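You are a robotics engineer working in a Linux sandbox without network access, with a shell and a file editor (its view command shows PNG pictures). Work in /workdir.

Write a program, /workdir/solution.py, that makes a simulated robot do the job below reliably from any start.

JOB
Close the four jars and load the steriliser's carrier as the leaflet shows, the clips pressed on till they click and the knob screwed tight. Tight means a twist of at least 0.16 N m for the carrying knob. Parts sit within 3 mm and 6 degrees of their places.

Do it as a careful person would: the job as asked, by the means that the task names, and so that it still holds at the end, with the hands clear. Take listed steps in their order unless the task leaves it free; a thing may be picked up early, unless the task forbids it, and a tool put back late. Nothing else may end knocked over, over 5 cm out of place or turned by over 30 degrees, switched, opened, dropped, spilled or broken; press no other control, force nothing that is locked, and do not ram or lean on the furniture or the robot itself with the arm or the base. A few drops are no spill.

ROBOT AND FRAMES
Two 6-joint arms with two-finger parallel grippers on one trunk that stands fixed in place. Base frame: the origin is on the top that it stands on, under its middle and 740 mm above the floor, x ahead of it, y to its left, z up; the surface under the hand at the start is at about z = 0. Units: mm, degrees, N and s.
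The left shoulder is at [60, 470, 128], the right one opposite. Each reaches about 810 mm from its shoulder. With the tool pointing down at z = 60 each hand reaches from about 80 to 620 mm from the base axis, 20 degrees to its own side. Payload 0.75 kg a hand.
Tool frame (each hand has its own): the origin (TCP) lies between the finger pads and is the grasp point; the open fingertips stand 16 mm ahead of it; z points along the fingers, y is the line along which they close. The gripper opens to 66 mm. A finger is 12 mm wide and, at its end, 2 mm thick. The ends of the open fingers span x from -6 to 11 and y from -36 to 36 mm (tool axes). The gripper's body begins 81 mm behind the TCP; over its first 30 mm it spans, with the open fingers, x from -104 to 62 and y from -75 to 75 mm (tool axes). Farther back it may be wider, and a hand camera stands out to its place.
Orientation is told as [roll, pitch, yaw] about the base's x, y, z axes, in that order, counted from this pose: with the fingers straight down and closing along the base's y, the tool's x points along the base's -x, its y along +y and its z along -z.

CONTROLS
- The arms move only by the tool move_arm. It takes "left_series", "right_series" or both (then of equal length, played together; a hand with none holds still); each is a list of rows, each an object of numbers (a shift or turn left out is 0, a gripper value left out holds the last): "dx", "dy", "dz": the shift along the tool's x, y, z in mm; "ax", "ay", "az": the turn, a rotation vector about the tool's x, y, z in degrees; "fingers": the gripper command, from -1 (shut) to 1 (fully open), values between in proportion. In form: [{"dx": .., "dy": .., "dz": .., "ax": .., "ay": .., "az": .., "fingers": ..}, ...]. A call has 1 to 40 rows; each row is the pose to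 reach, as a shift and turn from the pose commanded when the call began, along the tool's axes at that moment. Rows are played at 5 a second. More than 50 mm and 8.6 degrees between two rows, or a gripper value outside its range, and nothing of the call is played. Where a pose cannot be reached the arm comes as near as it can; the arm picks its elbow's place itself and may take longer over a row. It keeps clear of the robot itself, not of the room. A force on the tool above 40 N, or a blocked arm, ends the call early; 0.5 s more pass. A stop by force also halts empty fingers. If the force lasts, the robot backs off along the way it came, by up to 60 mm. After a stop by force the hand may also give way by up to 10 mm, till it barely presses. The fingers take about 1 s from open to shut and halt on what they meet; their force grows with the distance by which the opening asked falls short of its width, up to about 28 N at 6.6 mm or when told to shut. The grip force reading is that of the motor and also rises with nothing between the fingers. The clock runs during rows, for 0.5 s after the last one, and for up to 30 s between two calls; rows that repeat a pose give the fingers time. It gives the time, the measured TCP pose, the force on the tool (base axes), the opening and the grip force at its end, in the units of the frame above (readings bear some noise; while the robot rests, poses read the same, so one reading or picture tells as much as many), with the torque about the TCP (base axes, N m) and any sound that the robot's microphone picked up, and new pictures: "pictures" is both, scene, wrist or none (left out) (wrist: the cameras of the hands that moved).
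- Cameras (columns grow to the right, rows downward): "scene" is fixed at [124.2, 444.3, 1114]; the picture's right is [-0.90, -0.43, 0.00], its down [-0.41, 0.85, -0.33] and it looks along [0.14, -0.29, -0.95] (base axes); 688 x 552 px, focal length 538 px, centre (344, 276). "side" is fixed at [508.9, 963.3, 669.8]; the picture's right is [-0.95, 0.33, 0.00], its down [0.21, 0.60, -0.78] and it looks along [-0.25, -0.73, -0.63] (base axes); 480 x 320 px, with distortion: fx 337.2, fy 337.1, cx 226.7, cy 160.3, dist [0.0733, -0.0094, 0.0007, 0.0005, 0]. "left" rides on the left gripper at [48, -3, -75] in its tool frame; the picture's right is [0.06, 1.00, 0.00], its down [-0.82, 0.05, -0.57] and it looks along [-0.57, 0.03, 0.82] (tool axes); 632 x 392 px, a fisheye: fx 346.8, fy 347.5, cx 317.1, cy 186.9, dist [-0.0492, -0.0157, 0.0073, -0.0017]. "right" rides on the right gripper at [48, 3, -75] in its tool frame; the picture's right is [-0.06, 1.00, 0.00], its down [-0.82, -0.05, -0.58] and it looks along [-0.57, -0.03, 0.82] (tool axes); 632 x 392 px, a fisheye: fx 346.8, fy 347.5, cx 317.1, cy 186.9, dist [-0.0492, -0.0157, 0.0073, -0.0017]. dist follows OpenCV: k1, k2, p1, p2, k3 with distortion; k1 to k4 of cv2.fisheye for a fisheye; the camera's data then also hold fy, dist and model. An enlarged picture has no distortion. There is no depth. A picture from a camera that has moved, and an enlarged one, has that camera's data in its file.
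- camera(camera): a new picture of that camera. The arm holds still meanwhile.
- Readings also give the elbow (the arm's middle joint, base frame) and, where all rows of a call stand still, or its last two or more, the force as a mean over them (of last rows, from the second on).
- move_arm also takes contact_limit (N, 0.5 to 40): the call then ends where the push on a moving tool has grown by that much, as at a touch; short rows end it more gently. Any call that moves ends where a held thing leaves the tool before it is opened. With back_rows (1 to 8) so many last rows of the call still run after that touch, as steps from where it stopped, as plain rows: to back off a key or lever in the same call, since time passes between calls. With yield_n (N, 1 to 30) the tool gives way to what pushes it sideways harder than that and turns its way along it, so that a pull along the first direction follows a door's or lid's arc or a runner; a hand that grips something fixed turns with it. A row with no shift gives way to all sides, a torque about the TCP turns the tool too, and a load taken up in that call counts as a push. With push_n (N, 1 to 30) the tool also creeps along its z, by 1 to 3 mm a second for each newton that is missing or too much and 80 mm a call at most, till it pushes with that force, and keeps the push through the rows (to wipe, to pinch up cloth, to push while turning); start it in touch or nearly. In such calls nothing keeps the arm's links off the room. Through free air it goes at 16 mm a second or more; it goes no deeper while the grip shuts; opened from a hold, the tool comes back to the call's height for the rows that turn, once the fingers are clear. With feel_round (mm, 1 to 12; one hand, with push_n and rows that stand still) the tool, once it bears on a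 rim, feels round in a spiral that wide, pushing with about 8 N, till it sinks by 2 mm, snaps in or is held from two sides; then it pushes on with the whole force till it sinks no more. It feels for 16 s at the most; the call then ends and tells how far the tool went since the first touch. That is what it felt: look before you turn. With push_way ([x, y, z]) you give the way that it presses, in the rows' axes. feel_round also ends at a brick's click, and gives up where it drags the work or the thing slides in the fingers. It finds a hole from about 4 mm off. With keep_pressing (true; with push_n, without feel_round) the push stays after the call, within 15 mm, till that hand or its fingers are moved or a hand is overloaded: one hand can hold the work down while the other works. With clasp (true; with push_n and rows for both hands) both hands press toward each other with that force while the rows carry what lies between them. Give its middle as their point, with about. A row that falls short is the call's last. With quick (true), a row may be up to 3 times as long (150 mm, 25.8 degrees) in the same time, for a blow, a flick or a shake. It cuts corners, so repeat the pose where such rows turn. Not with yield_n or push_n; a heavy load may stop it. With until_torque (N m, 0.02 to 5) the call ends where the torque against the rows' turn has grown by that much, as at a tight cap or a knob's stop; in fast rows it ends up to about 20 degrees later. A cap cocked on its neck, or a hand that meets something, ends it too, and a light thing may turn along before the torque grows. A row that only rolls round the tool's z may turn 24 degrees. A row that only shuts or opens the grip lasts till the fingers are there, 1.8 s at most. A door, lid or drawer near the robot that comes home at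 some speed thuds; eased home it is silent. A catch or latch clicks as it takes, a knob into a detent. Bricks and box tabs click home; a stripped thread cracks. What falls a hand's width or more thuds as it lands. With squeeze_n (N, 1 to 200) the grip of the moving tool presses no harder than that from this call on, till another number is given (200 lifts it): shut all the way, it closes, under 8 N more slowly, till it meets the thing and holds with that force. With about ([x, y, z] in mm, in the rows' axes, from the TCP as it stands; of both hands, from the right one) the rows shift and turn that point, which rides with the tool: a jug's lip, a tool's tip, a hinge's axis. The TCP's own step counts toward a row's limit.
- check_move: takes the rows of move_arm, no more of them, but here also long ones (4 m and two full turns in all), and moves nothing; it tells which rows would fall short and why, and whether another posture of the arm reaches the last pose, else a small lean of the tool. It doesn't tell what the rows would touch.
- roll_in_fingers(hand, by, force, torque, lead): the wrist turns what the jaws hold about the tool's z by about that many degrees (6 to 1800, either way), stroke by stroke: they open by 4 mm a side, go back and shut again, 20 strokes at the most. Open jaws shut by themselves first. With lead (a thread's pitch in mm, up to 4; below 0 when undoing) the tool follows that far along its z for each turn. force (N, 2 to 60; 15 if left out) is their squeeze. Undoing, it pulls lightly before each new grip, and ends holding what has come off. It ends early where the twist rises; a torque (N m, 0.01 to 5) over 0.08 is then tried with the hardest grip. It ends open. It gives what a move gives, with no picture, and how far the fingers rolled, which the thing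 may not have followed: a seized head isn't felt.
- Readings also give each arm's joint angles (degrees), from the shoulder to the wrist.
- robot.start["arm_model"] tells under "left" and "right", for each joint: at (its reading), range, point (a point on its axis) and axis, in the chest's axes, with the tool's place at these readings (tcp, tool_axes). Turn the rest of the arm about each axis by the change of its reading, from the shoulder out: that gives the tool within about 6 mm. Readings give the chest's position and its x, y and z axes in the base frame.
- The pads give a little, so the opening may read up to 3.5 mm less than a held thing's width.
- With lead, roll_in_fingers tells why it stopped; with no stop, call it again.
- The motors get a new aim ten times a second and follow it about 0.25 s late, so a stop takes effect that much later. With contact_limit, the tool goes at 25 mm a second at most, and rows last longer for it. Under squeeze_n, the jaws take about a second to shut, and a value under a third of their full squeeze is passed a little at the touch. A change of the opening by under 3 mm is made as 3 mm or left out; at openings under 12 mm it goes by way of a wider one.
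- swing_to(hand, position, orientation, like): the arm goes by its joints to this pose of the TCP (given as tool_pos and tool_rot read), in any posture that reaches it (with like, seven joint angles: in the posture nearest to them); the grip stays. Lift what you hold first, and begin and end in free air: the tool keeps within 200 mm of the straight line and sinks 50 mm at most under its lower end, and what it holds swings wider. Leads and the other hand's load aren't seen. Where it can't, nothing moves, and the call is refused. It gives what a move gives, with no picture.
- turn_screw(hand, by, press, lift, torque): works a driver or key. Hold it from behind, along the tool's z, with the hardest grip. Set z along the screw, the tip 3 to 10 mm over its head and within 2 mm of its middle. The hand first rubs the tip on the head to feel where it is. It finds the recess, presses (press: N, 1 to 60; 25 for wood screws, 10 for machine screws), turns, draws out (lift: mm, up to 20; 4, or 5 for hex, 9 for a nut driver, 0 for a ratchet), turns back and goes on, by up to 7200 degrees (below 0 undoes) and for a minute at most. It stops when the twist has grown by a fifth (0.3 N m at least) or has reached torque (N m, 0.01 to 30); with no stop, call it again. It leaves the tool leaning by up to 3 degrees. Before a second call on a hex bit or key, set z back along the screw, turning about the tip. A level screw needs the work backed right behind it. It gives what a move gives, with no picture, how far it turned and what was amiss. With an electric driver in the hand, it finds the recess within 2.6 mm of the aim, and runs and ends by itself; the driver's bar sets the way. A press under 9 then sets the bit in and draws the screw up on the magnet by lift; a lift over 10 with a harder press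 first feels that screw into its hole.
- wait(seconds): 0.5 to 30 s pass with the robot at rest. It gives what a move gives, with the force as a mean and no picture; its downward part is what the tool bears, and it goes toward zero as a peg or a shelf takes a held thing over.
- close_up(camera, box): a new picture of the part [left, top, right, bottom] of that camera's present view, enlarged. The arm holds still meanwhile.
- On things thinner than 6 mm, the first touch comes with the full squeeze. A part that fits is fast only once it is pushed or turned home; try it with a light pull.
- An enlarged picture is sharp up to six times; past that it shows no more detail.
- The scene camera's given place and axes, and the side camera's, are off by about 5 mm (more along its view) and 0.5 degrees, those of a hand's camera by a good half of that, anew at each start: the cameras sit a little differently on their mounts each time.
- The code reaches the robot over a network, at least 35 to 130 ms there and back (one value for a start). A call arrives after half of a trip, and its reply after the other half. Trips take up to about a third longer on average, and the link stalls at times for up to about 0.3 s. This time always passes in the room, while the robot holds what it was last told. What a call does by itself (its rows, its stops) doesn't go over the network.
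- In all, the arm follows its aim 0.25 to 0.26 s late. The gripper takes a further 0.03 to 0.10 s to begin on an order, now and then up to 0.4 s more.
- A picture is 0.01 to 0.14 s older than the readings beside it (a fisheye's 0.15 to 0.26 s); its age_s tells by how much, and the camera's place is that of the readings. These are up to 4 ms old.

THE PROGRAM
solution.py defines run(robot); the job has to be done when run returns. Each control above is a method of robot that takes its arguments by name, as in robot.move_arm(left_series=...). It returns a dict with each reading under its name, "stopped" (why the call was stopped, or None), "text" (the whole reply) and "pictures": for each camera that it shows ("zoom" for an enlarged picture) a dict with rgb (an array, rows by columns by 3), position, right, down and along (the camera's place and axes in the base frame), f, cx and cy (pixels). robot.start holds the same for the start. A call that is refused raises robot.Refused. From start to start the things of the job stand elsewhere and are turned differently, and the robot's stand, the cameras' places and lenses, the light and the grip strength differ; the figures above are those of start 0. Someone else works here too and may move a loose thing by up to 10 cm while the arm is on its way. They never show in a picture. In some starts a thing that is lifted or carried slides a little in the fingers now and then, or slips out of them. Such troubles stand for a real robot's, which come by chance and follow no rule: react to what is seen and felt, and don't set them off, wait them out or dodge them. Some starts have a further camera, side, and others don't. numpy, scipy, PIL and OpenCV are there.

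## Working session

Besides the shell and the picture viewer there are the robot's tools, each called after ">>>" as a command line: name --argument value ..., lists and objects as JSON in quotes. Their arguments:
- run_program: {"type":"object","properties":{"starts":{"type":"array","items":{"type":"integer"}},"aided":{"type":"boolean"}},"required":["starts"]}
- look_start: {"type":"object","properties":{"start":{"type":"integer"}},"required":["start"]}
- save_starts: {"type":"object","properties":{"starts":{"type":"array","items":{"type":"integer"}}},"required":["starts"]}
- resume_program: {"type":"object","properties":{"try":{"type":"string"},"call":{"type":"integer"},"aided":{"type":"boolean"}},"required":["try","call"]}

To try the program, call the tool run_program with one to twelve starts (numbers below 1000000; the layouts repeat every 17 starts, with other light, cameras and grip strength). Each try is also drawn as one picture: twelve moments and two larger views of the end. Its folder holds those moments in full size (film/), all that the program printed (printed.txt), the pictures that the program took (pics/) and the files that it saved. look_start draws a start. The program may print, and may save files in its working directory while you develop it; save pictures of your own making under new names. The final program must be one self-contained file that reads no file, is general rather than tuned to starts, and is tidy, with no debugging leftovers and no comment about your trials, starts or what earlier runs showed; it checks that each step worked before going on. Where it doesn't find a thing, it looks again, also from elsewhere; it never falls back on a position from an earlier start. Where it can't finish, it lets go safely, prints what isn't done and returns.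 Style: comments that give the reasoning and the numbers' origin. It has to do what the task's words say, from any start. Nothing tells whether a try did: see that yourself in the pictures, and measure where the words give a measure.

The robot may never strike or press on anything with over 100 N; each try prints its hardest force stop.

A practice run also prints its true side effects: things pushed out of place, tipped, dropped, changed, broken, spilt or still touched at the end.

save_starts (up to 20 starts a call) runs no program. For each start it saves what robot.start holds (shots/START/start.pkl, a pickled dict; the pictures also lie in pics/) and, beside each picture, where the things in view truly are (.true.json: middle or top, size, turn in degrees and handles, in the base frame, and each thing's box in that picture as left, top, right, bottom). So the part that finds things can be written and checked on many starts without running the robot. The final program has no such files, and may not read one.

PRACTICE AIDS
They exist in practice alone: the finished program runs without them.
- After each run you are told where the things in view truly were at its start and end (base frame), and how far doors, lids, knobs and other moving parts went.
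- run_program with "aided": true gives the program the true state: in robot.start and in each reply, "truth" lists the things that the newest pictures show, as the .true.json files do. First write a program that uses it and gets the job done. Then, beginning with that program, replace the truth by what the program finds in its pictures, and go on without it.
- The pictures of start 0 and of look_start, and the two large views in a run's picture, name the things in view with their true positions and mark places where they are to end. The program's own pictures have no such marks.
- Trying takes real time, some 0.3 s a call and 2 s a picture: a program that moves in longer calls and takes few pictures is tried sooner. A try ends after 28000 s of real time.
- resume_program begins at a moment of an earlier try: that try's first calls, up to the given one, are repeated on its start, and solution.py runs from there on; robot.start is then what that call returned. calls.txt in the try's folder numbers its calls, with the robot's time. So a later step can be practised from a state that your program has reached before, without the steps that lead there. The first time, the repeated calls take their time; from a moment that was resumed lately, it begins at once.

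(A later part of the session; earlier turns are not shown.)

```bash
cd /workdir; cat src/d_room.py src/e_edges.py src/f_shapes.py
```

```text
# ---------------------------------------------------------------------------------------------
# Keeping clear of things
# ---------------------------------------------------------------------------------------------

def block(x, y, top, radius=0.0, half=(0.0, 0.0), yaw=0.0):
    """An obstacle that stands on the table: a rectangle widened by a radius, up to a height."""
    return np.array([x, y, yaw, *half, radius, top], float)


# The trunk's pole and foot and the arms' feet, measured in the scene pictures.
ROBOT_BLOCKS = [block(0, 0, 1200, 25), block(0, 0, 60, 55)] + [
    part for y in (470, -470) for part in (block(60, y, 25, 105), block(60, y, 165, 65))]


def finger_outline(opening, levels):
    """For each level (tool z) the finger's span in x and its inner and outer y.

    Measured in close-ups that one hand took of the other: the fingers are wedges whose inner
    faces part by 4 degrees toward the hand.
    """
    half = opening / 2
    return (np.interp(levels, [-58, -40, 16], [-26, -18.7, -1.7]),
            np.interp(levels, [-58, -20, 16], [29, 16, 8.2]),
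            half + np.interp(levels, [-80, 16], [7, 0]),
            half + np.interp(levels, [-60, -20, 16], [28, 15.2, 1.85]))


def hand_balls(opening):
    """Balls (x, y, z, radius) in the tool frame that cover the hand, margin included.

    The margin grows from the fingertips, which the hand camera guides, to the hand's body.
    """
    levels = np.array([16, 9, 0, -10, -22, -34, -46, -58, -70])
    balls = [grid(np.linspace(left, right, 3 if z > -5 else 5), [-outer, -inner, inner, outer], z,
                  np.interp(z, [-58, 16], [3.5, 0.8]))
             for z, left, right, inner, outer in zip(levels, *finger_outline(opening, levels))]
    balls += [grid([-18, 0, 18], np.linspace(-66, 66, 9), [-92], [15]),        # the fingers' rail
              grid([34, 50], [0], [-85], [17]),                                # the camera
              grid([-101, -88, -72], [-11, 11], [-110, -132], [18]),           # the box opposite it
              grid([0], [0], [-135, -165, -200], [48])]                        # motor and wrist
    return np.vstack(balls)


def carried(pose, balls):
    """Balls taken along by a pose, or by each pose of a stack."""
    centres = apply(pose, balls[:, :3])
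    return np.concatenate([centres, np.broadcast_to(balls[:, 3:], centres.shape[:-1] + (1,))], -1)


def beside(x, y, obstacle):
    """How far these places are from a block, seen from above; below 0 inside it."""
    middle_x, middle_y, yaw, half_x, half_y, rounding, _ = obstacle
    cos, sin = np.cos(np.radians(yaw)), np.sin(np.radians(yaw))
    u = np.abs(cos * (x - middle_x) + sin * (y - middle_y)) - half_x
    v = np.abs(cos * (y - middle_y) - sin * (x - middle_x)) - half_y
    return np.hypot(np.maximum(u, 0), np.maximum(v, 0)) + np.minimum(np.maximum(u, v), 0) - rounding


def clearance(balls, blocks, enough=40.0):
    """The least gap between each set of balls and the blocks or the table, up to enough."""
    x, y, z, radius = np.moveaxis(balls, -1, 0)
    gaps = np.minimum(z - radius, enough)
    for obstacle in blocks:
        middle_x, middle_y, _, half_x, half_y, rounding, top = obstacle
        span = np.hypot(half_x, half_y) + rounding + enough + radius.max(initial=0)
        if x.size and x.min() - span < middle_x < x.max() + span and y.min() - span < middle_y < y.max() + span:
            near = (z - radius < top + enough) & (np.abs(x - middle_x) < span) & (np.abs(y - middle_y) < span)
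            aside, above = beside(x[near], y[near], obstacle), z[near] - top
            outside = np.hypot(np.maximum(aside, 0), np.maximum(above, 0))
            gaps[near] = np.minimum(gaps[near], outside + np.minimum(np.maximum(aside, above), 0) - radius[near])
    return gaps.min(-1)


def arm_clearance(arm, joints, balls, blocks, enough=40.0):
    """The clearance of the forearm, and of balls that ride with the tool, at each posture."""
    _, fore, tool = arm.links(joints)
    forearm = grid(np.linspace(0, 270, 10), [0], [0], [38])
    return clearance(np.concatenate([carried(tool, balls), carried(fore, forearm)], -2), blocks, enough)


def travel(joints):
    """The length of a joint move, in steps of 2 degrees of the arm or 6 of the wrist."""
    return np.max(np.abs(joints) / [2, 2, 2, 6, 6, 6], -1)


def between(*postures):
    return np.vstack([np.linspace(a, b, int(travel(b - a)) + 2)[1:] for a, b in zip(postures, postures[1:])])


def lowest(tool, balls):
    return np.min(apply(tool, balls[:, :3])[..., 2] - balls[:, 3], -1)


def ways_out(arm, joints, balls):
    """The posture itself, and others that are lifted to various heights, drawn in and swung aside."""
    height, reach, aside = grid([110, 175, 225, 280], [600, 380], [0, -8, 8]).T
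    tool = arm.tool(joints)
    rise = np.maximum(height - lowest(tool, balls), 0)
    wrist = tool[:3, 3] - HAND_LENGTH * tool[:3, 2] - SHOULDERS[arm.side][:3, 3]
    room = np.minimum(reach, np.sqrt(np.maximum(595 ** 2 - (wrist[2] + rise) ** 2, 1)))     # 595: the elbow's limit
    pull = wrist[:2, None] * (np.minimum(1, room / length(wrist[:2])) - 1)
    lifted = arm.solve(shift(*pull, rise) @ tool)
    lifted[np.abs(lifted - joints)[:, [3, 5]].max(1) > 60, 3:] = joints[3:]     # rather than flip the wrist
    lifted[:, 0] += aside
    return np.vstack([joints, np.clip(lifted, JOINT_LOW, JOINT_HIGH)])


def route(arm, goal, balls, blocks):
    """A path to the goal posture: straight if that is free, else up, across and down."""
    ends = np.array([arm.joints, goal])
    tips, floors, gaps = arm.tool(ends)[:, :3, 3], lowest(arm.tool(ends), balls), arm_clearance(arm, ends, balls, blocks)

    def risk(path):
        # On the way the arm trails its path by a centimetre or two, so it needs 28 mm, and it stays
        # above a jar's height in case one has been moved. Near the ends it only has to gain room.
        tools = arm.tool(path)
        far = length(tools[..., None, :3, 3] - tips)
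        need = np.minimum(28, np.min(gaps + 0.15 * far, -1) - 1)
        short = (need - arm_clearance(arm, path, balls, blocks)) / np.maximum(need, 2)
        low = np.minimum(95, np.min(floors + 0.6 * far, -1) - 25) - lowest(tools, balls)
        return np.where(short.max(-1) < 0.7, 60 * short.max(-1).clip(0) + low.max(-1).clip(0), np.inf)

    if risk(between(*ends)) == 0:
        return between(*ends)
    outs, ins = (ways_out(arm, end, balls) for end in ends)
    out_costs, in_costs = (travel(ways - end) + risk(np.linspace(end, ways, 16, axis=1))
                           for end, ways in zip(ends, (outs, ins)))
    bounds = out_costs[:, None] + travel(outs[:, None] - ins) + in_costs
    best, least = None, np.inf
    for i, j in zip(*np.unravel_index(np.argsort(bounds, None), bounds.shape)):
        if bounds[i, j] >= least:
            break
        cost = bounds[i, j] + risk(between(outs[i], ins[j]))
        if cost < least:
            best, least = between(ends[0], outs[i], ins[j], goal), cost
    if best is None:
        raise Trouble(f"no free way for the {arm.side} arm")
    return best


# ---------------------------------------------------------------------------------------------
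# Finding a shape's pose by its edges
# ---------------------------------------------------------------------------------------------
# A shape is a table of samples along its edges. A row holds the point, the edge's direction, the
# normals of the two faces that meet there, and how much the sample counts when none, one or both
# of these faces look at the camera.
POINT, ALONG, FACE_A, FACE_B, COUNTS = (slice(i, i + 3) for i in range(0, 15, 3))
SHARP, SOFT, OUTLINE, HOLLOW, GLASS, UNSEEN = (
    (0, 1, 1), (0, 1, 0.4), (0, 1, 0), (0, 0, 0.5), (0.4, 1, 0.7), (0, 0, 0))


def edge(start, end, face_a, face_b, counts, step=2.5):
    start, end = np.array(start, float), np.array(end, float)
    parts = max(1, round(length(end - start) / step))
    return np.array([[*(start + (end - start) * (i + 0.5) / parts), *unit(end - start), *face_a, *face_b, *counts]
                     for i in range(parts)])


def moved(pose, edges):
    """The samples carried by a pose, or a copy of them for each pose of a stack."""
    vectors = edges[:, :12].reshape(-1, 3) @ np.swapaxes(pose[..., :3, :3], -1, -2)
    vectors[..., ::4, :] += pose[..., None, :3, 3]
    vectors = vectors.reshape(-1, 12)
    return np.hstack([vectors, np.tile(edges[:, COUNTS], (len(vectors) // len(edges), 1))])


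def lathe(*profile, step=2.5):
    """A round body; its profile of (radius, height, counts) runs up the outside and down the inside."""
    corners = np.array([[radius, 0, height] for radius, height, _ in profile], float)
    faces = unit(np.cross([0, 1, 0], np.diff(corners, axis=0)))
    edges = []
    for corner, (_, _, counts), below, above in zip(corners[1:], profile[1:], faces, faces[1:]):
        if any(counts):
            angles = np.linspace(0, 360, max(16, round(2 * np.pi * corner[0] / step)), endpoint=False)
            edges.append(moved(turn("z", angles), np.array([[*corner, 0, 1, 0, *below, *above, *counts]])))
    # A smooth side has an edge only where it turns away from the camera.
    for start, end, face, (_, _, counts) in zip(corners, corners[1:], faces, profile[1:]):
        if face[0] > 0.7 and length(end - start) > 3 and any(counts):
            halves = apply(turn("z", [-5, 5]), [face])[:, 0]
            edges.append(moved(turn("z", np.arange(0, 360, 10)), edge(start, end, *halves, OUTLINE, step)))
    return np.vstack(edges)


def prism(corners, low, high, counts=SHARP, step=2.5):
    """A polygon, given anticlockwise, drawn out from one height to another."""
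    corners = np.array(corners, float)
    ahead = np.roll(corners, -1, 0)
    faces = unit(np.cross(np.pad(ahead - corners, [(0, 0), (0, 1)]), [0, 0, 1]))
    edges = []
    for a, b, face, before in zip(corners, ahead, faces, np.roll(faces, 1, 0)):
        edges += [edge([*a, z], [*b, z], face, [0, 0, up], counts, step) for z, up in ((low, -1), (high, 1))]
        bend = np.cross(before, face)[2]
        edges.append(edge([*a, low], [*a, high], before, face,
                          counts if bend > 0.5 else OUTLINE if bend > 0 else HOLLOW if bend < -0.5 else UNSEEN, step))
    return np.vstack(edges)


def cuboid(left, right, front, back, low, high, counts=SHARP, step=2.5):
    return prism([(left, front), (right, front), (right, back), (left, back)], low, high, counts, step)


def unobstructed(points, eye, pillars):
    """Which points the eye sees past these upright cylinders (x, y, radius, top)."""
    free = np.ones(len(points), bool)
    sight = eye - points
    for x, y, radius, top in pillars:
        offset = [x, y] - points[:, :2]
        below_top = np.clip((top - points[:, 2]) / np.maximum(sight[:, 2], 1e-6), 0, 1)
        nearest = np.clip(np.sum(offset * sight[:, :2], 1) / (length(sight[:, :2]) ** 2 + 1e-6), 0, below_top)
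        free &= (below_top == 0) | (length(offset - nearest[:, None] * sight[:, :2]) > radius)
    return free


class Shape:
    """The edges of a thing. With a tone, a measure of its colour, only rises of that tone count."""

    def __init__(self, *edges, tone=None):
        self.edges = np.vstack(edges)
        self.tone = tone

    def outline(self, view, pose, pillars=()):
        """The samples that face the camera, how much each counts, and which of them nothing hides."""
        sight = apply(inverse(pose), [view.eye]) - self.edges[:, POINT]
        facing = sum(np.sum(sight * self.edges[:, face], 1) > 0 for face in (FACE_A, FACE_B))
        counts = np.choose(facing, self.edges[:, COUNTS].T)
        edges, counts = self.edges[counts > 0], counts[counts > 0]
        points = apply(pose, edges[:, POINT])
        return edges, counts, view.shows(view.pixels(points)) & unobstructed(points, view.eye, pillars)

    def image(self, view):
        return view.layer(self.tone, lambda: cv2.GaussianBlur(
            view.colours if self.tone is None else self.tone(view.colours).astype(np.float32), (0, 0), 0.6))


def project(view, poses, edges):
    """Each sample's pixel, and the direction in the picture that leads out across its edge."""
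    pixels, ahead, outward = (view.pixels(apply(poses, edges[:, POINT] + 0.1 * way))
                              for way in (0, edges[:, ALONG], edges[:, FACE_A] + edges[:, FACE_B]))
    across = unit(ahead - pixels)[..., ::-1] * [1, -1]
    return pixels, across * np.copysign(1, np.sum(across * (outward - pixels), -1))[..., None]


def nearest_edges(image, pixels, across, width):
    """How far across each sample the likeliest edge lies (pixels), and how steep it is."""
    steps = np.arange(-round(5 * width) - 3, round(5 * width) + 4) / 2
    aside = np.array([-1.5, 0, 1.5])[:, None, None, None] * (across[:, None, ::-1] * [1, -1])
    places = (pixels[:, None] + steps[:, None] * across[:, None] + aside).astype(np.float32)
    strips = [cv2.remap(image, strip, None, cv2.INTER_CUBIC, borderMode=cv2.BORDER_REPLICATE) for strip in places]
    profile = sum(strips) / 3
    slope, lengthwise = profile[:, :-2] - profile[:, 2:], (strips[2] - strips[0])[:, 1:-1] / 3
    slope, lengthwise = ((length(slope), length(lengthwise)) if image.ndim == 3
                         else (np.maximum(slope, 0), np.abs(lengthwise)))
    slope = np.sqrt(np.maximum(slope ** 2 - (2 * lengthwise) ** 2, 0))     # drops edges over 27 degrees askew
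    before, here, after = slope[:, :-2], slope[:, 1:-1], slope[:, 2:]
    peaks = np.sqrt(here) * ((here > before) & (here >= after)) * np.exp(-0.5 * (steps[2:-2] / width) ** 2)
    best = np.arange(len(pixels)), peaks.argmax(1)
    between_steps = 0.25 * (before - after)[best] / np.minimum((before + after - 2 * here)[best], -1e-6)
    return steps[2:-2][best[1]] + np.clip(between_steps, -0.25, 0.25), here[best] * (peaks[best] > 0)


class Fit:
    """The pose, close to a first guess, at which a shape's edges lie on those in the views.

    doubt holds the guess's six standard deviations, or, in columns, the ways in which it may be
    wrong. score is the share of the samples in sight that lie on an edge; seen is the share of all
    samples that are in sight; weight is the inverse covariance that the pictures alone give;
    change is how far the edges lie from those of the guess, in pixels.
    """

    FAINT, CLEAR = 1.2, 6.0     # steepness (grey levels per pixel) of picture noise and of a sure edge
    SCATTER = 0.1               # pixels; what is left of the errors when all samples are averaged

    def __init__(self, shape, views, guess, doubt, start=None, widths=(3, 2, 1.4, 1, 1), pillars=()):
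        modes = np.diag(doubt) if np.ndim(doubt) == 1 else doubt
        self.pose = guess if start is None else start
        amounts = np.linalg.lstsq(modes, gap(self.pose, guess), rcond=None)[0]
        for width in widths:
            slopes, misses, steep, counts, total = map(np.concatenate, zip(
                *(self.compare(shape, view, width, pillars) for view in views)))
            sure = np.clip((steep - self.FAINT) / (self.CLEAR - self.FAINT), 0, 1) ** 0.5
            step = np.zeros(len(amounts))
            for _ in range(4):
                left = misses - slopes @ modes @ step
                weights = counts * sure / (1 + (2 * left / width) ** 2) / (total.mean() * (width * self.SCATTER) ** 2)
                self.weight = slopes.T * weights @ slopes
                step = np.linalg.solve(modes.T @ self.weight @ modes + np.eye(len(step)),
                                       modes.T @ (slopes.T @ (weights * misses)) - amounts)
            amounts += step
            self.pose = nudge(guess, modes @ amounts)
        self.score = np.sum(counts * sure * np.exp(-0.5 * (left / widths[-1]) ** 2)) / max(counts.sum(), 1e-6)
        self.seen = counts.sum() / total.sum()
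        self.change = np.sqrt(np.sum(weights * (slopes @ modes @ amounts) ** 2) / max(weights.sum(), 1e-9))

    def compare(self, shape, view, width, pillars):
        edges, counts, free = shape.outline(view, self.pose, pillars)
        pixels, across = project(view, self.pose, edges)
        nudged = view.pixels(apply(nudge(self.pose, 0.01 * np.eye(6)), edges[:, POINT]))
        slopes = np.sum((nudged - pixels) * across, -1).T / 0.01
        misses, steep = nearest_edges(shape.image(view), np.clip(pixels, -9, 9999), across, width)
        return slopes, misses, steep, counts * free, [counts.sum()]


def edge_field(image, hidden, blur):
    """At each pixel, the edges nearby as a vector; colour edges have no sign, so their angle is doubled."""
    image = cv2.GaussianBlur(image, (0, 0), max(0.5, blur / 3))
    right, down = (cv2.Sobel(image, cv2.CV_32F, *order, scale=max(1, blur / 2) / 8) for order in ((1, 0), (0, 1)))
    if image.ndim == 3:
        dot = functools.partial(np.einsum, "ijk,ijk->ij")
        field = np.dstack([dot(right, right) - dot(down, down), 2 * dot(right, down)])
        field /= length(field)[..., None] + (0.6 * Fit.CLEAR) ** 2
    else:
        field = -np.dstack([right, down])
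        field /= length(field)[..., None] + Fit.CLEAR
    return cv2.GaussianBlur(field * ~hidden[..., None], (0, 0), blur)


def scan(shape, view, guesses, shifts, step, keep, pillars):
    """Try each guess at each shift, which lie step mm apart, and give the best few poses."""
    blur = max(1.0, round(1.1 * step * view.scale(guesses[0])) / 2)
    image = shape.image(view)
    field = view.layer((shape.tone, blur), lambda: edge_field(image, view.hidden, blur))
    scores = []
    for guess in guesses:
        edges, counts, _ = shape.outline(view, guess)
        few = np.random.default_rng(0).permutation(len(edges))[:220]
        points = apply(guess, edges[few, POINT])
        counts = counts[few] * unobstructed(points, view.eye, pillars) / counts[few].sum()
        right, down = project(view, guess, edges[few])[1].T
        expected = [right * right - down * down, 2 * right * down] if image.ndim == 3 else [right, down]
        places = view.pixels(points + shifts[:, None]).astype(np.float32)
        found = cv2.remap(field, places, None, cv2.INTER_LINEAR)
        scores.append(found.reshape(len(shifts), -1) @ (np.transpose(expected) * counts[:, None]).ravel())
    poses = (shift(*shifts.T) @ np.array(guesses)[:, None]).reshape(-1, 4, 4)
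    order = np.argsort(-np.ravel(scores))[:400]
    marks = apply(poses[order], shape.edges[::len(shape.edges) // 12, POINT])
    best = []
    for i in range(len(order)):
        if len(best) < keep and all(length(marks[i] - marks[j]).max() > 2.1 * step for j in best):
            best.append(i)
    return poses[order[best]]


def locate(shape, view, guesses, doubt, spread, step, plane=np.eye(3), keep=3, pillars=(), centred=False):
    """The best fit within spread mm of the guesses, along the first two columns of plane.

    The doubt is counted from the first guess if centred, else from each pose that the scan finds.
    """
    span = np.arange(-round(spread / step), round(spread / step) + 1) * step
    scale = view.scale(guesses[0])
    last = max(1.0, 0.3 * scale)    # the shapes are true to about 0.3 mm
    widths = [*np.geomspace(max(0.8 * step * scale, 2 * last), last, 5), last]
    fits = [Fit(shape, [view], guesses[0] if centred else start, doubt, start, widths, pillars)
            for start in scan(shape, view, guesses, grid(span, span, [0]) @ plane.T, step, keep, pillars)]
    return max(fits, key=lambda fit: fit.score)


def about(point, pose, doubt):
    """The ways in which a pose may be wrong, if it turns about this point and not its origin."""
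    return gap(shift(*point) @ to_pose(0.01 * np.diag(doubt)) @ shift(*-np.asarray(point)) @ pose, pose).T / 0.01


# ---------------------------------------------------------------------------------------------
# The things, as measured in close-ups from many sides
# ---------------------------------------------------------------------------------------------

def darkness(colours):
    return -np.minimum(colours.mean(-1), 110)


def finger_shape(opening):
    """The three edges of each finger that the hand camera sees against the background."""
    (left, *_, tip_left), (_, right, _, tip_right), (inner, *_, tip_inner), (_, outer, _, tip_outer) = (
        finger_outline(opening, [-40, -20, 0, 16]))
    lines = [([tip_right - 1, tip_inner, 16], [tip_left + 1, tip_inner, 16], [0, -1, 1]),
             ([tip_left, tip_inner, 16], [left, inner, -40], [-1, -1, 0]),
             ([tip_right, tip_outer, 16], [right, outer, -20], [1, 1, 0])]
    return Shape(*(edge(*(np.multiply(v, [1, side, 1]) for v in (start, end, out, out)), (1, 1, 1), step=1.5)
                   for start, end, out in lines for side in (1, -1)), tone=darkness)


# The carrier's frame has the thermometer's tube on its y axis. Its tray stands on feet, 6 mm high.
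RING_RADIUS, RING_TOP, TUBE_Y, TUBE_TOP = 66.05, 26.0, 88.05, 62.1
FLOOR, JAR_FOOT, WASHER_TOP, STUD_TOP = 9.0, 12.0, 135.0, 147.0
CARRIER_SHAPE = Shape(
    lathe((0, 6, UNSEEN), (107, 6, (0, 0.3, 0)), (107, 22, SHARP), (102.9, 22, SHARP), (102.9, FLOOR, UNSEEN), step=6),
    moved(turn("z", [45, 135, 225, 315]) @ shift(RING_RADIUS),
          lathe((29.8, FLOOR, UNSEEN), (29.8, RING_TOP, SHARP), (27.9, RING_TOP, SHARP), (27.9, FLOOR, HOLLOW),
                (0, FLOOR, UNSEEN), step=4)),
    moved(shift(0, TUBE_Y), lathe((11.2, RING_TOP, UNSEEN), (11.2, TUBE_TOP, SHARP), (9.65, TUBE_TOP, SHARP),
                                  (9.65, FLOOR, UNSEEN), step=2)),
    lathe((3.95, 46, UNSEEN), (3.95, 121, OUTLINE), (3.95, 122, UNSEEN), step=5),
    lathe((0, 132, UNSEEN), (9, 132, OUTLINE), (9, 134.4, SOFT), (3.9, WASHER_TOP, UNSEEN), (3.9, 146, OUTLINE),
          (3, STUD_TOP, SOFT), (0, STUD_TOP, UNSEEN), step=1.5))


def orangeness(colours):
    """High on a seal, and about nothing on wood, steel and glass."""
    return colours @ np.float32([1.0, -1.6, 0.6])


def greenness(colours):
    """Clear glass hardly differs in brightness from what lies behind it, but it tints it green."""
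    tint = cv2.GaussianBlur(colours @ np.float32([-0.3, 1, -0.7]) / (colours[..., 1] + 10), (0, 0), 0.8)
    return np.clip(1200 * (tint - np.median(tint[::4, ::4])), -70, 150)


def brightness(colours):
    return colours[..., 0]


def warmth(colours):
    return colours @ np.float32([1.5, 0.0, -1.5])


# Round things have their origin in the middle of their underside.
JAR_SHAPE = Shape(lathe(
    (0, 0, UNSEEN), (24, 0, (0, 0.6, 0)), (25.7, 2.5, (0, 0.6, 0)), (25.7, 68, (0, 0.1, 0)), (28.6, 72, OUTLINE),
    (28.6, 77, OUTLINE), (0, 77, UNSEEN)), tone=greenness)
# From close above, the thin wall hardly shows and the fruit's edges mislead; the flange is plain.
FLANGE_SHAPE = Shape(lathe((0, 72, UNSEEN), (28.6, 72, OUTLINE), (28.6, 77, OUTLINE), (0, 77, UNSEEN), step=1.5),
                     tone=greenness)
LID_SHAPE = Shape(lathe(
    (0, 0, UNSEEN), (15.5, 0, (0.4, 0.4, 0.4)), (18.2, 6.9, (0.3, 0.3, 0.3)), (28.5, 6.9, (0.2, 1, 0.2)),
    (28.5, 15.4, (0, 1, 0.2)), (27, 17, (0, 1, 0.3)), (0, 17, UNSEEN)))
KNOB_SHAPE = Shape(lathe(
    (0, 0, UNSEEN), (11, 0, (0, 0.6, 0)), (11, 19.3, UNSEEN), (18, 19.3, (0, 0.5, 0)), (18, 29, OUTLINE),
    (17.4, 31.5, OUTLINE), (15.6, 33, OUTLINE), (0, 33, UNSEEN), step=1.5), tone=darkness)
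THERMOMETER_SHAPE = Shape(
    lathe((7.3, 55, UNSEEN), (7.3, 163, OUTLINE), (7.3, 164, UNSEEN), step=4),
    lathe((0, 166.6, UNSEEN), (8.3, 166.6, OUTLINE), (8.3, 184, SOFT), (0, 184, UNSEEN), step=1.5))


def seal_shape():
    """The ring, with its tab along x."""
    ring = lathe((23.1, 0.4, UNSEEN), (28.6, 0.4, OUTLINE), (28.6, 2.8, OUTLINE), (23.1, 2.8, OUTLINE),
                 (23.1, 0.4, OUTLINE), (28.6, 0.4, UNSEEN))
    tab = cuboid(26, 39.3, -5, 5, 1, 2.4, OUTLINE, step=0.8)
    return Shape(ring[(ring[:, 0] < 25) | (np.abs(ring[:, 1]) > 6)], tab[tab[:, 0] > 29.5], tone=orangeness)


def clip_shape():
    """The bar along x with its origin under the middle, the legs below and the block on top."""
    leg = [(29.8, 0), (29.8, -17), (32.8, -23.4), (34, -23.4), (32.4, 1.6)]
    band = prism(leg + [(-x, z) for x, z in leg[::-1]], -7, 7, SOFT, step=2)
    top = cuboid(-13.1, 13.1, -6.8, 6.8, 1.6, 10.4, SOFT, step=1.5)
    return Shape(moved(turn("x", 90), band), top[top[:, 2] > 2])


def stand_shape():
    body = cuboid(-28, 28, -28, 28, 5, 45, SOFT)
    return Shape(cuboid(-39.8, 39.8, -39.8, 39.8, 1, 5, OUTLINE), body[body[:, 2] > 5.1],
                 lathe((12, 45, UNSEEN), (8, 45, SOFT), (8, 30, UNSEEN)))


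RACK_SHAPE = Shape(cuboid(-40, 40, -166, 166, 0, 5, OUTLINE, step=5), tone=warmth)
# An A3 sheet that leans back by 30 degrees; its origin is the middle of its lower edge.
LEAFLET_SHAPE = Shape(moved(turn("y", 30), cuboid(0, 1, -210, 210, 0, 301, OUTLINE, step=8)), tone=brightness)
```

```bash
cd /workdir; cat src/g_find.py src/h_bench.py
```

```text
# ---------------------------------------------------------------------------------------------
# Finding things anywhere on the table
# ---------------------------------------------------------------------------------------------
# Colour proposes places, and the fit of the edges decides. Colours are first balanced so that the
# table has this one, which takes out each camera's cast and brightness.
TABLE_COLOUR = np.array([122.0, 138.0, 144.0])
PLAN_STEP = 2.0
PLAN_X, PLAN_Y = np.arange(-60, 860, PLAN_STEP), np.arange(-780, 780, PLAN_STEP)


def close_to(values, wanted, width):
    return np.exp(-0.5 * ((values - wanted) / width) ** 2)


def has_hue(wanted, width):
    def cue(colours):
        hue, saturation, _ = cv2.split(cv2.cvtColor(colours, cv2.COLOR_RGB2HSV))
        return close_to(wrap(hue - wanted), 0, width) * np.clip((saturation - 0.12) / 0.3, 0, 1)
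    return cue


def has_tint(red, blue, width):
    """For pale things: red and blue are given as parts of green."""
    def cue(colours):
        r, g, b = cv2.split(colours + 4)
        return close_to(r / g, red, width) * close_to(b / g, blue, width)
    return cue


def is_bright(colours):
    return np.clip((brightness(colours) - 148) / 25, 0, 1)


def is_dark(colours):
    return np.clip((100 - colours.mean(-1)) / 35, 0, 1)


def is_rough(colours):
    """Bare steel mirrors the table's colour, and shows only by its glints and shadows."""
    smooth = cv2.medianBlur(colours.clip(0, 255).astype(np.uint8), 21)
    return np.clip(length(colours - smooth) / 30 - 0.3, 0, 1)


class Kind:
    """What the things of one sort look like, and how they may rest on the table.

    cue rates colours, and patch is the ring (inner radius, outer radius, height) that it fills.
    rests are pairs of a pose over that patch's middle and the turns that look different there.
    A thing counts as seen when its cue and its edges reach the two numbers in enough.
    """

    def __init__(self, name, count, shape, cue, patch, rests, enough, spread=12, step=2):
        self.name, self.count, self.shape, self.cue, self.patch = name, count, shape, cue, patch
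        self.rests, self.enough, self.spread, self.step = rests, enough, spread, step
        self.points = np.vstack([[0, 0, 0], shape.edges[:, POINT]])


UPRIGHT = (np.eye(4), [0])
ANY_TURN = np.arange(0, 360, 8)
# The flange is wider than the body, so a jar on its side lifts its mouth by 2 degrees.
JAR_ON_SIDE = (shift(0, 0, 27.2) @ turn("y", 87.8) @ shift(0, 0, -40), ANY_TURN)
CLIP_ON_SIDE = (shift(0, 0, 7) @ turn("x", 90) @ shift(0, 0, 6), ANY_TURN)
CLIP_ON_LEGS = (shift(0, 0, 23.4), ANY_TURN[ANY_TURN < 180])
WOOD = has_hue(33, 12)

LEAFLET = Kind("leaflet", 1, LEAFLET_SHAPE, is_bright, (0, 210, 60),
               [(shift(-70), np.arange(-15, 16, 3))], (0.1, 0.4), spread=112, step=8)
CARRIER = Kind("carrier", 1, CARRIER_SHAPE, has_tint(1.02, 0.98, 0.05), (0, 105, 16),
               [(np.eye(4), np.arange(0, 90, 3))], (0.3, 0.5))
STAND = Kind("stand", 1, stand_shape(), WOOD, (0, 40, 25), [(np.eye(4), np.arange(0, 90, 6))], (0.6, 0.6))
SEAL = Kind("seal", 4, seal_shape(), has_hue(16, 9), (22, 29, 20), [(shift(0, 0, 16), ANY_TURN)], (0.35, 0.6))
RACK = Kind("rack", 1, RACK_SHAPE, WOOD, (0, 170, 6), [(np.eye(4), np.arange(0, 180, 4))], (0.06, 0.5),
            spread=96, step=8)
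JARS = [Kind(name + " jar", 1, JAR_SHAPE, has_hue(hue, width), (0, 25, 45), [UPRIGHT, JAR_ON_SIDE], (0.25, 0.35))
        for name, hue, width in (("cherry", 358, 14), ("bean", 100, 22), ("mirabelle", 47, 10), ("damson", 275, 25))]
LID = Kind("lid", 4, LID_SHAPE, has_tint(0.92, 0.95, 0.04), (0, 28, 12), [UPRIGHT], (0.25, 0.6))
KNOB = Kind("knob", 1, KNOB_SHAPE, is_dark, (0, 18, 28), [UPRIGHT], (0.6, 0.55))
THERMOMETER = Kind("thermometer", 1, THERMOMETER_SHAPE, has_hue(4, 12), (0, 9, 185), [(shift(0, 0, 6), [0])],
                   (0.4, 0.5))
CLIP = Kind("clip", 4, clip_shape(), is_rough, (0, 34, 7), [CLIP_ON_SIDE, CLIP_ON_LEGS], (0.19, 0.57))
# Big and plain things come first, since what they cover is left out when looking for the rest.
KINDS = [CARRIER, LEAFLET, STAND, SEAL, RACK, *JARS, LID, KNOB, THERMOMETER, CLIP]


class Thing:
    def __init__(self, kind, pose):
        self.kind, self.pose = kind, pose

    @property
    def points(self):
        return apply(self.pose, self.kind.points)

    @property
    def middle(self):
        return (self.points.min(0) + self.points.max(0)) / 2

    def shape_from(self, eye):
        end_on = abs(unit(eye - self.middle) @ self.pose[:3, 2]) > 0.75
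        return FLANGE_SHAPE if self.kind in JARS and end_on else self.kind.shape

    def blocks(self):
        yaw, top = bearing(self.pose[:3, 0]), self.points[:, 2].max()
        if self.kind is CARRIER:
            (x, y, _), tube = apply(self.pose, [[0, 0, 0], [0, TUBE_Y, 0]])
            return [block(x, y, RING_TOP, 107), block(x, y, WASHER_TOP, 9), block(x, y, STUD_TOP, 4),
                    block(*tube[:2], TUBE_TOP, 11.2)]
        if self.kind is LEAFLET:    # steps that cover its slope and its back leg
            return [block(*apply(self.pose, [[150 + front / 2, 0, 0]])[0, :2], (front + 15) * 1.73, 0,
                          (150 - front / 2, 212), yaw) for front in range(0, 150, 15)]
        if self.kind in (*JARS, LID, KNOB, THERMOMETER) and lean(self.pose) < 10:
            return [block(*self.middle[:2], top, np.ptp(self.points[:, 0]) / 2)]
        centre, size, angle = cv2.minAreaRect(self.points[:, :2].astype(np.float32))
        return [block(*centre, 16 if self.kind is RACK else top, 0, np.divide(size, 2), angle)]


def plan_view(view, height):
    """The balanced colours on a level plane, seen from above, and where the picture shows them."""
    def make():
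        pixels = view.pixels(grid(PLAN_X, PLAN_Y, [height])).reshape(len(PLAN_X), len(PLAN_Y), 2)
        soft = view.layer("soft", lambda: cv2.GaussianBlur(view.colours, (0, 0), 1.0))
        colours, shown = cv2.remap(soft, pixels.astype(np.float32), None, cv2.INTER_LINEAR), view.shows(pixels)
        middle = shown & (np.abs(PLAN_X - 330) < 280)[:, None] & (np.abs(PLAN_Y) < 580)
        bluer = colours[middle] if middle.any() else TABLE_COLOUR[None]
        bluer = bluer[bluer[:, 2] - bluer[:, 0] >= np.median(bluer[:, 2] - bluer[:, 0])]
        return (colours * TABLE_COLOUR / np.median(bluer, 0)).astype(np.float32), shown, pixels
    return view.layer(("plan", height), make)


def off_table(view):
    """For each place of the plan, how far it lies beyond the table's edge; below 0 on the table."""
    def make():
        colours, shown, _ = plan_view(view, 0)
        bare = shown & (has_tint(0.887, 1.042, 0.05)(colours) > 0.3) & (colours[..., 1] > 80)
        wide = cv2.morphologyEx(bare.astype(np.uint8), cv2.MORPH_OPEN, np.ones((13, 13)))
        outline = np.zeros_like(wide)
        if wide.any():
            cv2.fillConvexPoly(outline, cv2.convexHull(cv2.findNonZero(wide)), 1)
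        beyond = PLAN_STEP * (ndimage.distance_transform_edt(1 - outline) - ndimage.distance_transform_edt(outline))
        robot = np.min([beside(PLAN_X[:, None], PLAN_Y, part) for part in ROBOT_BLOCKS], 0)
        return np.where(robot > 5, beyond, np.inf)
    return view.layer("table", make)


def search(kind, view, others):
    """The things of this kind that the view may show beside the others, the surest first."""
    inner, outer, height = kind.patch
    colours, _, pixels = plan_view(view, height)
    cover = view.at(view.pose)
    for other in others:
        if (kind, other.kind) not in ((SEAL, RACK), (RACK, SEAL), (THERMOMETER, STAND), (STAND, THERMOMETER)):
            cover.hide(other.points, 4 * view.scale(other.pose))
    span = np.arange(-(outer + 20) // PLAN_STEP, (outer + 20) // PLAN_STEP + 1) * PLAN_STEP
    radius = np.hypot(span[:, None], span)
    patch = (radius >= inner) & (radius <= outer)
    round_it = (radius < inner - 6) | (np.abs(radius - outer - 12) < 6)
    # A tall thing may lean out over the edge, while the floor's pattern would pass for low ones.
    cue, free = kind.cue(colours).astype(np.float32), cover.shows(pixels) & (off_table(view) < min(20, 3 * height - 30))
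    rating = (cv2.filter2D(cue * free, -1, patch / patch.sum())
              - cv2.filter2D(cue * free, -1, round_it / round_it.sum())) * free
    peaks = np.argwhere((rating == ndimage.maximum_filter(rating, outer)) & (rating > kind.enough[0]))
    found = []
    for i, j in peaks[np.argsort(-rating[tuple(peaks.T)])][:3 * kind.count]:
        fits = [locate(kind.shape, cover, shift(PLAN_X[i], PLAN_Y[j]) @ turn("z", turns) @ rest,
                       [3 * kind.step, 3 * kind.step, 6, 0.4, 0.4, 10], kind.spread, kind.step)
                for rest, turns in kind.rests]
        best = np.argmax([fit.score + 0.08 * (fit is fits[0]) for fit in fits])
        # Its height is better known from how it rests than from its size in the picture.
        fit, sight = fits[best], fits[best].pose[:3, 3] - view.eye
        thing = Thing(kind, shift(*(sight * (kind.rests[best][0][2, 3] - fit.pose[2, 3]) / sight[2])) @ fit.pose)
        thing.sureness = fit.score + 0.3 * rating[i, j]
        thing.cue, thing.score, thing.seen = rating[i, j], fit.score, fit.seen  # DEV
        thing.margin = fit.score - kind.enough[1] if fit.seen > 0.45 else -1
        found.append(thing)
    view.layers = {"table": off_table(view)}      # the others are large, and few are needed twice
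    found.sort(key=lambda thing: (thing.margin < 0, -thing.sureness))
    return [thing for i, thing in enumerate(found)
            if all(length(thing.middle - better.middle) > 25 for better in found[:i])]


# ---------------------------------------------------------------------------------------------
# What stands where, and where the arms truly are
# ---------------------------------------------------------------------------------------------

OPEN_HAND = hand_balls(FULL_OPENING)
FOLDED = [-35, 112, 0, 103, 0]      # shoulder to wrist, with the fingertips 260 mm above the table
FAR_WALL = block(1000, 0, 2000, 0, (150, 2000))


def levelled(pose):
    """The pose set upright on the table."""
    return shift(*pose[:2, 3]) @ turn("z", bearing(pose[:3, 0]))


def viewpoints(arm, point, distances, slants, blocks):
    """The postures from which the hand camera sees the point, just beyond the fingertips."""
    around, slant, roll, distance = grid(np.arange(0, 360, 30), slants, np.arange(0, 360, 45), distances).T
    cameras = (shift(*point) @ turn("z", around) @ turn("y", slant) @ turn("z", roll)
               @ shift(0, 0, distance) @ turn("x", 169))
    postures = arm.solve(cameras @ inverse(arm.mount))
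    postures = postures[arm.allows(postures) & (np.abs(postures[:, 3]) < 70) & (postures[:, 4] > 25)]
    return postures[arm_clearance(arm, postures, OPEN_HAND, blocks) > 30]


class Calibration:
    """Finds an arm's errors from hand pictures of its own fingers and of the empty carrier."""

    VIEWS = 9
    MODEL_ERROR = [0.25, 0.25, 0.25, 0.05, 0.05, 0.05]  # what the chain leaves unexplained

    def __init__(self, arm, carrier):
        self.arm, self.carrier = arm, carrier
        self.doubt = np.diag(arm.SPREAD)    # its columns are the ways in which the errors may be off
        self.fingers = None

    @staticmethod
    def sighting(view, fit, floor):
        """A fit as the camera sees it, and the matrix that turns a miss into standard deviations."""
        axes = np.kron(np.eye(2), view.pose[:3, :3])
        covariance = np.linalg.inv(axes.T @ fit.weight @ axes + 1e-4 * np.eye(6)) + np.diag(np.square(floor))
        return inverse(view.pose) @ fit.pose, np.linalg.cholesky(np.linalg.inv(covariance)).T

    def best_postures(self, blocks):
        """Pick, one by one, the views that tell the most about the errors."""
        arm = self.arm
        postures = viewpoints(arm, self.carrier[:3, 3] + [0, 0, 30], [260, 330], [10, 25, 40], blocks)
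        seen = [inverse(arm.camera(postures, arm.errors + 0.01 * way)) @ self.carrier for way in (0, *self.doubt)]
        slopes = np.stack([gap(pose, seen[0]) / 0.01 / self.MODEL_ERROR for pose in seen[1:]], -1)
        gains, known, chosen = np.swapaxes(slopes, 1, 2) @ slopes, np.eye(24), []
        for _ in range(self.VIEWS):
            chosen.append(np.argmax(np.linalg.slogdet(known + gains)[1]))
            known = known + gains[chosen[-1]]
            gains[chosen[-1]] = 0
        return sorted(postures[chosen], key=lambda joints: joints[5])

    def see_fingers(self, views):
        arm = self.arm
        views = [view.at(arm.mount) for view in views]
        for view in views:
            view.hidden = np.zeros_like(view.hidden)
        fit = Fit(finger_shape(FULL_OPENING), views, np.eye(4), about(arm.mount[:3, 3], np.eye(4), arm.SPREAD[arm.MOUNT]),
                  widths=(25, 18, 12, 8, 6, 4, 3, 2, 1.5, 1.5))
        if fit.score < 0.6:
            raise Trouble(f"the {arm.side} camera does not make out its fingers")
        self.fingers = self.sighting(views[0], fit, [0.1] * 6)

    def see_carrier(self, joints, view):
        """The carrier as this view shows it, searched for wherever the errors may yet put it."""
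        view = view.at(self.arm.camera(joints))
        errors = self.arm.errors + np.random.default_rng(0).normal(size=(80, 24)) @ self.doubt.T
        guesses = view.pose @ inverse(self.arm.camera(joints, errors)) @ self.carrier
        loose, across = [20, 20, 20, 3, 3, 3], view.pose[:3, :3]
        fit = locate(CARRIER_SHAPE, view, guesses, loose, 12, 3, across)
        closer = [nudge(fit.pose, [*(depth * across[:, 2]), 0, 0, 0]) for depth in (0, -3, 3, -6, 6)]
        fit = locate(CARRIER_SHAPE, view, closer, loose, 4, 1, across, keep=2)
        log('cal',self.arm.side,round(fit.score,2),round(fit.seen,2))  # DEV
        return [(joints, *self.sighting(view, fit, self.MODEL_ERROR))] if fit.score > 0.74 else []

    def solve(self, sightings):
        """Fit the errors to the sightings, and tell how many of these agree with the result."""
        arm = self.arm
        joints, seen, scales = map(np.array, zip(*sightings))

        def misses(amounts):
            errors = arm.USUAL + arm.SPREAD * amounts
            carrier = scales @ gap(inverse(arm.camera(joints, errors)) @ self.carrier, seen)[..., None]
            fingers = self.fingers[1] @ gap(inverse(nudge(arm.mount, errors[arm.MOUNT])), self.fingers[0])
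            return np.concatenate([carrier.ravel(), fingers, amounts])

        result = optimize.least_squares(misses, (arm.errors - arm.USUAL) / arm.SPREAD, loss="soft_l1", f_scale=2)
        arm.errors = arm.USUAL + arm.SPREAD * result.x
        self.doubt = arm.SPREAD[:, None] * np.linalg.cholesky(np.linalg.inv(result.jac.T @ result.jac))
        log('cal miss',length(result.fun[:-30].reshape(-1, 6)))  # DEV
        return np.sum(length(result.fun[:-30].reshape(-1, 6)) < 8)

    def run(self, blocks):
        arm, shots, sightings = self.arm, [], []
        outline = apply(self.carrier, np.vstack([grid([-88, 88], [-88, 88], [0]), [0, 0, STUD_TOP]]))
        for posture in self.best_postures(blocks):
            arm.go(route(arm, posture, OPEN_HAND, blocks))
            shots.append((arm.joints, arm.picture(outline, 35)))
        self.see_fingers([arm.lens] + [view for _, view in shots[::2]])
        for shot in shots:
            sightings += self.see_carrier(*shot)
            if sightings:
                self.solve(sightings)
        # The first views were searched with little to go by, so all are looked at once more.
        sightings = [sighting for shot in shots for sighting in self.see_carrier(*shot)]
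        if len(sightings) < 7 or self.solve(sightings) < 7:
            raise Trouble(f"the {arm.side} camera's views of the carrier do not agree")


class Bench:
    """The arms, the scene camera and all that is known about the things on the table."""

    def __init__(self, robot):
        self.robot = robot
        self.arms = [Arm(robot, "left"), Arm(robot, "right")]
        self.scene = View(robot.start["pictures"]["scene"])
        self.things = []
        self.parked = set()
        self.lost = []          # things that were not where they were thought to be
        self.searched = False

    def all(self, *kinds):
        return [thing for thing in self.things if thing.kind in kinds]

    def blocks(self, *leave_out):
        # Until the tall things have been found, they may stand anywhere.
        known = self.searched or self.all(THERMOMETER) and self.all(LEAFLET)
        unknown = [] if known else [block(400, 0, 195, 0, (300, 700))]
        return [*ROBOT_BLOCKS, FAR_WALL, *unknown,
                *(part for thing in self.things if thing not in leave_out for part in thing.blocks())]

    # ----- clearing the view

    def park(self, arm, waist=90):
        """Fold the arm over its foot and swing it aside, out of the other's way and the camera's."""
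        waist = np.copysign(waist, SHOULDERS[arm.side][1, 3])
        if arm not in self.parked:
            arm.go(route(arm, np.array([arm.joints[0], *FOLDED]), OPEN_HAND, self.blocks()))
        if abs(arm.joints[0] - waist) > 5:
            arm.go([[arm.joints[0], *FOLDED], [waist, *FOLDED]])
        self.parked.add(arm)

    def clear_view(self):
        """Swing the arms behind the table, where they hide the least from the scene camera."""
        for arm in sorted(self.arms, key=lambda arm: arm in self.parked):
            self.park(arm, 155)
            arm.go([[arm.joints[0], -15, 100, 0, 95, 0]])

    def use(self, arm):
        """Only one arm works at a time, so that the two never meet."""
        for other in set(self.arms) - self.parked - {arm}:
            self.park(other)
        if arm in self.parked:
            arm.go([[arm.joints[0], *FOLDED], [0, *FOLDED]])
            self.parked.remove(arm)

    # ----- the scene camera

    def without_robot(self, view):
        view.hide(grid([-45, 45], [-45, 45], [0, 60]), 2)
        for arm in self.arms:
            upper, fore, tool = arm.links(arm.joints)
            for link, corners in ((SHOULDERS[arm.side], grid([-75, 75], [-75, 75], [-128, -40])),
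                                  (SHOULDERS[arm.side] @ turn("z", 45), grid([-80, 80], [-80, 80], [-128])),
                                  (upper, grid([-25, 25], [-40, 40], [0, 300])),
                                  (upper, grid([-20, 90], [-50, 50], [265, 335])),
                                  (fore, grid([0, 300], [-25, 25], [-25, 25])),
                                  (tool, grid([-100, 55], [-25, 25], [-135, -80])),
                                  (tool, grid([-30, 30], [-70, 70], [-200, -60])),
                                  (tool, grid([-15, 15], [-1, 1], [-60, 16]) * [1, arm.opening / 2 + 10, 1])):
                view.hide(apply(link, corners), 2)
        return view

    def close_up(self, points):
        box = self.scene.box_round(points, 8, self.scene.size[0] / self.scene.size[1])
        shot = self.robot.close_up(camera="scene", box=box)["pictures"]["zoom"]
        return self.without_robot(View(shot).at(self.scene.pose))

    def overview(self):
        """The scene picture three times enlarged, pieced together from nine close-ups."""
        whole = self.robot.camera(camera="scene")["pictures"]["scene"]
        (width, height), centre = self.scene.size, 3 * self.scene.centre
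        canvas = np.zeros((3 * height, 3 * width, 3), np.uint8)
        for left, top in itertools.product(*(np.linspace(0, size * 2 // 3, 3, dtype=int) for size in (width, height))):
            box = [int(v) for v in (left, top, min(width, left + width // 3 + 1), top + height // 3)]
            tile = View(self.robot.close_up(camera="scene", box=box)["pictures"]["zoom"])
            # Each close-up has its own exposure, which would leave edges at the seams.
            gain = whole["rgb"][box[1]:box[3], box[0]:box[2]].mean() / tile.rgb.mean()
            zoom = 3 * self.scene.focal[0] / tile.focal[0]
            cv2.warpAffine((tile.rgb * gain).clip(0, 255).astype(np.uint8),
                           np.column_stack([zoom * np.eye(2), centre - zoom * tile.centre]),
                           canvas.shape[1::-1], canvas, cv2.INTER_LINEAR, cv2.BORDER_TRANSPARENT)
        view = View(dict(whole, rgb=canvas, f=3 * self.scene.focal[0], fy=3 * self.scene.focal[1], cx=centre[0], cy=centre[1]))
        SAVE.setdefault('overviews',[]).append(pack(self.without_robot(view.at(self.scene.pose))))  # DEV
        return self.without_robot(view.at(self.scene.pose))

    def measure_carrier(self, rough):
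        """The empty carrier's exact pose. Since it stands level, it also shows the scene camera's error."""
        view = self.close_up(rough.points)
        fit = locate(CARRIER_SHAPE, view, [nudge(rough.pose, [0, 0, z, 0, 0, yaw])
                                           for z in (0, -8, 8) for yaw in (0, -2, 2)], [8, 8, 10, 0.7, 0.7, 5], 4, 0.8)
        # Only the tube tells one quarter turn from another.
        fit = max((Fit(CARRIER_SHAPE, [view], fit.pose @ turn("z", quarter), [2, 2, 5, 0.5, 0.5, 2])
                   for quarter in (0, 90, 180, 270)), key=lambda fit: fit.score)
        log('scene carrier',to_six(fit.pose),fit.score)  # DEV
        if fit.score < 0.7:
            raise Trouble("the carrier is not clearly seen")
        self.scene.pose = levelled(fit.pose) @ inverse(fit.pose) @ self.scene.pose
        return Thing(CARRIER, levelled(fit.pose))

    # ----- finding everything

    def missing(self):
        return [kind for kind in KINDS if len(self.all(kind)) < kind.count]

    def add_from(self, view):
        """Take up the missing things that the view shows, and tell where else they may be."""
        hints = []
        for kind in self.missing():
            found = search(kind, view, self.things)
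            # What has been lost more than once at one place is likely a shadow or a glint.
            for thing in found:
                losses = sum(lost.kind is kind and length(lost.middle - thing.middle) < 12 for lost in self.lost)
                thing.margin -= 0.12 * max(0, losses - 1)
            found = sorted(found, key=lambda thing: thing.margin < 0)[:kind.count - len(self.all(kind))]
            log('  found',kind.name,['%s %.2f/%.2f'%(t.middle.round(),t.cue,t.score) for t in found])  # DEV
            self.things += [thing for thing in found if thing.margin >= 0]
            hints += [thing.middle for thing in found if thing.margin < 0]
        return hints

    def look_around(self, spots, kinds):
        """Search with the hand cameras, spot by spot, till none of these kinds is missing."""
        for spot in spots:
            if not set(kinds) & set(self.missing()):
                break
            self.searched = False
            for arm in sorted(self.arms, key=lambda arm: length(SHOULDERS[arm.side][:3, 3] - spot)):
                postures = viewpoints(arm, spot, [330, 400], [0, 15, 30], self.blocks())
                if len(postures):
                    self.use(arm)
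                    steepest = np.argmax(unit(arm.camera(postures)[:, :3, 3] - spot)[:, 2] - np.abs(postures[:, 5]) / 2000)
                    arm.go(route(arm, postures[steepest], OPEN_HAND, self.blocks()))
                    view = arm.picture()
                    SAVE.setdefault('looks',[]).append(pack(view))  # DEV
                    self.add_from(view)
                    log('look_around',spot,[k.name for k in self.missing()])  # DEV
                    break
        self.searched = True

    def spots_to_search(self, view):
        """Take up what the scene camera shows. Then its hints come first, then where it saw least."""
        spots = grid([120, 330, 540], np.arange(-600, 601, 200), [0])
        blind = ndimage.uniform_filter(1.0 - plan_view(view, 0)[1], 100)
        blind = blind[np.searchsorted(PLAN_X, spots[:, 0]), np.searchsorted(PLAN_Y, spots[:, 1])]
        return [*self.add_from(view), *spots[np.argsort(-blind)]]

    def survey(self, kinds, hints=()):
        """Look for missing things: close by, then with the scene camera, then all over the table."""
        self.look_around(hints, kinds)
        if set(kinds) & set(self.missing()):
            self.clear_view()
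            self.look_around(self.spots_to_search(self.overview()), kinds)

    def set_up(self):
        """Find the things and calibrate both arms."""
        self.clear_view()
        view = self.overview()
        rough = search(CARRIER, view, [])
        if not rough:
            raise Trouble("the carrier is not seen")
        self.things, self.searched = [self.measure_carrier(rough[0])], False
        view = view.at(self.scene.pose)
        view.layers = {}
        spots = self.spots_to_search(view)
        log('missing',[k.name for k in self.missing()])  # DEV
        for arm in self.arms:
            self.use(arm)
            Calibration(arm, self.things[0].pose).run(self.blocks())
        self.look_around(spots, KINDS)
        snap(self);[log(t.kind.name,to_six(t.pose)) for t in self.things]  # DEV
```

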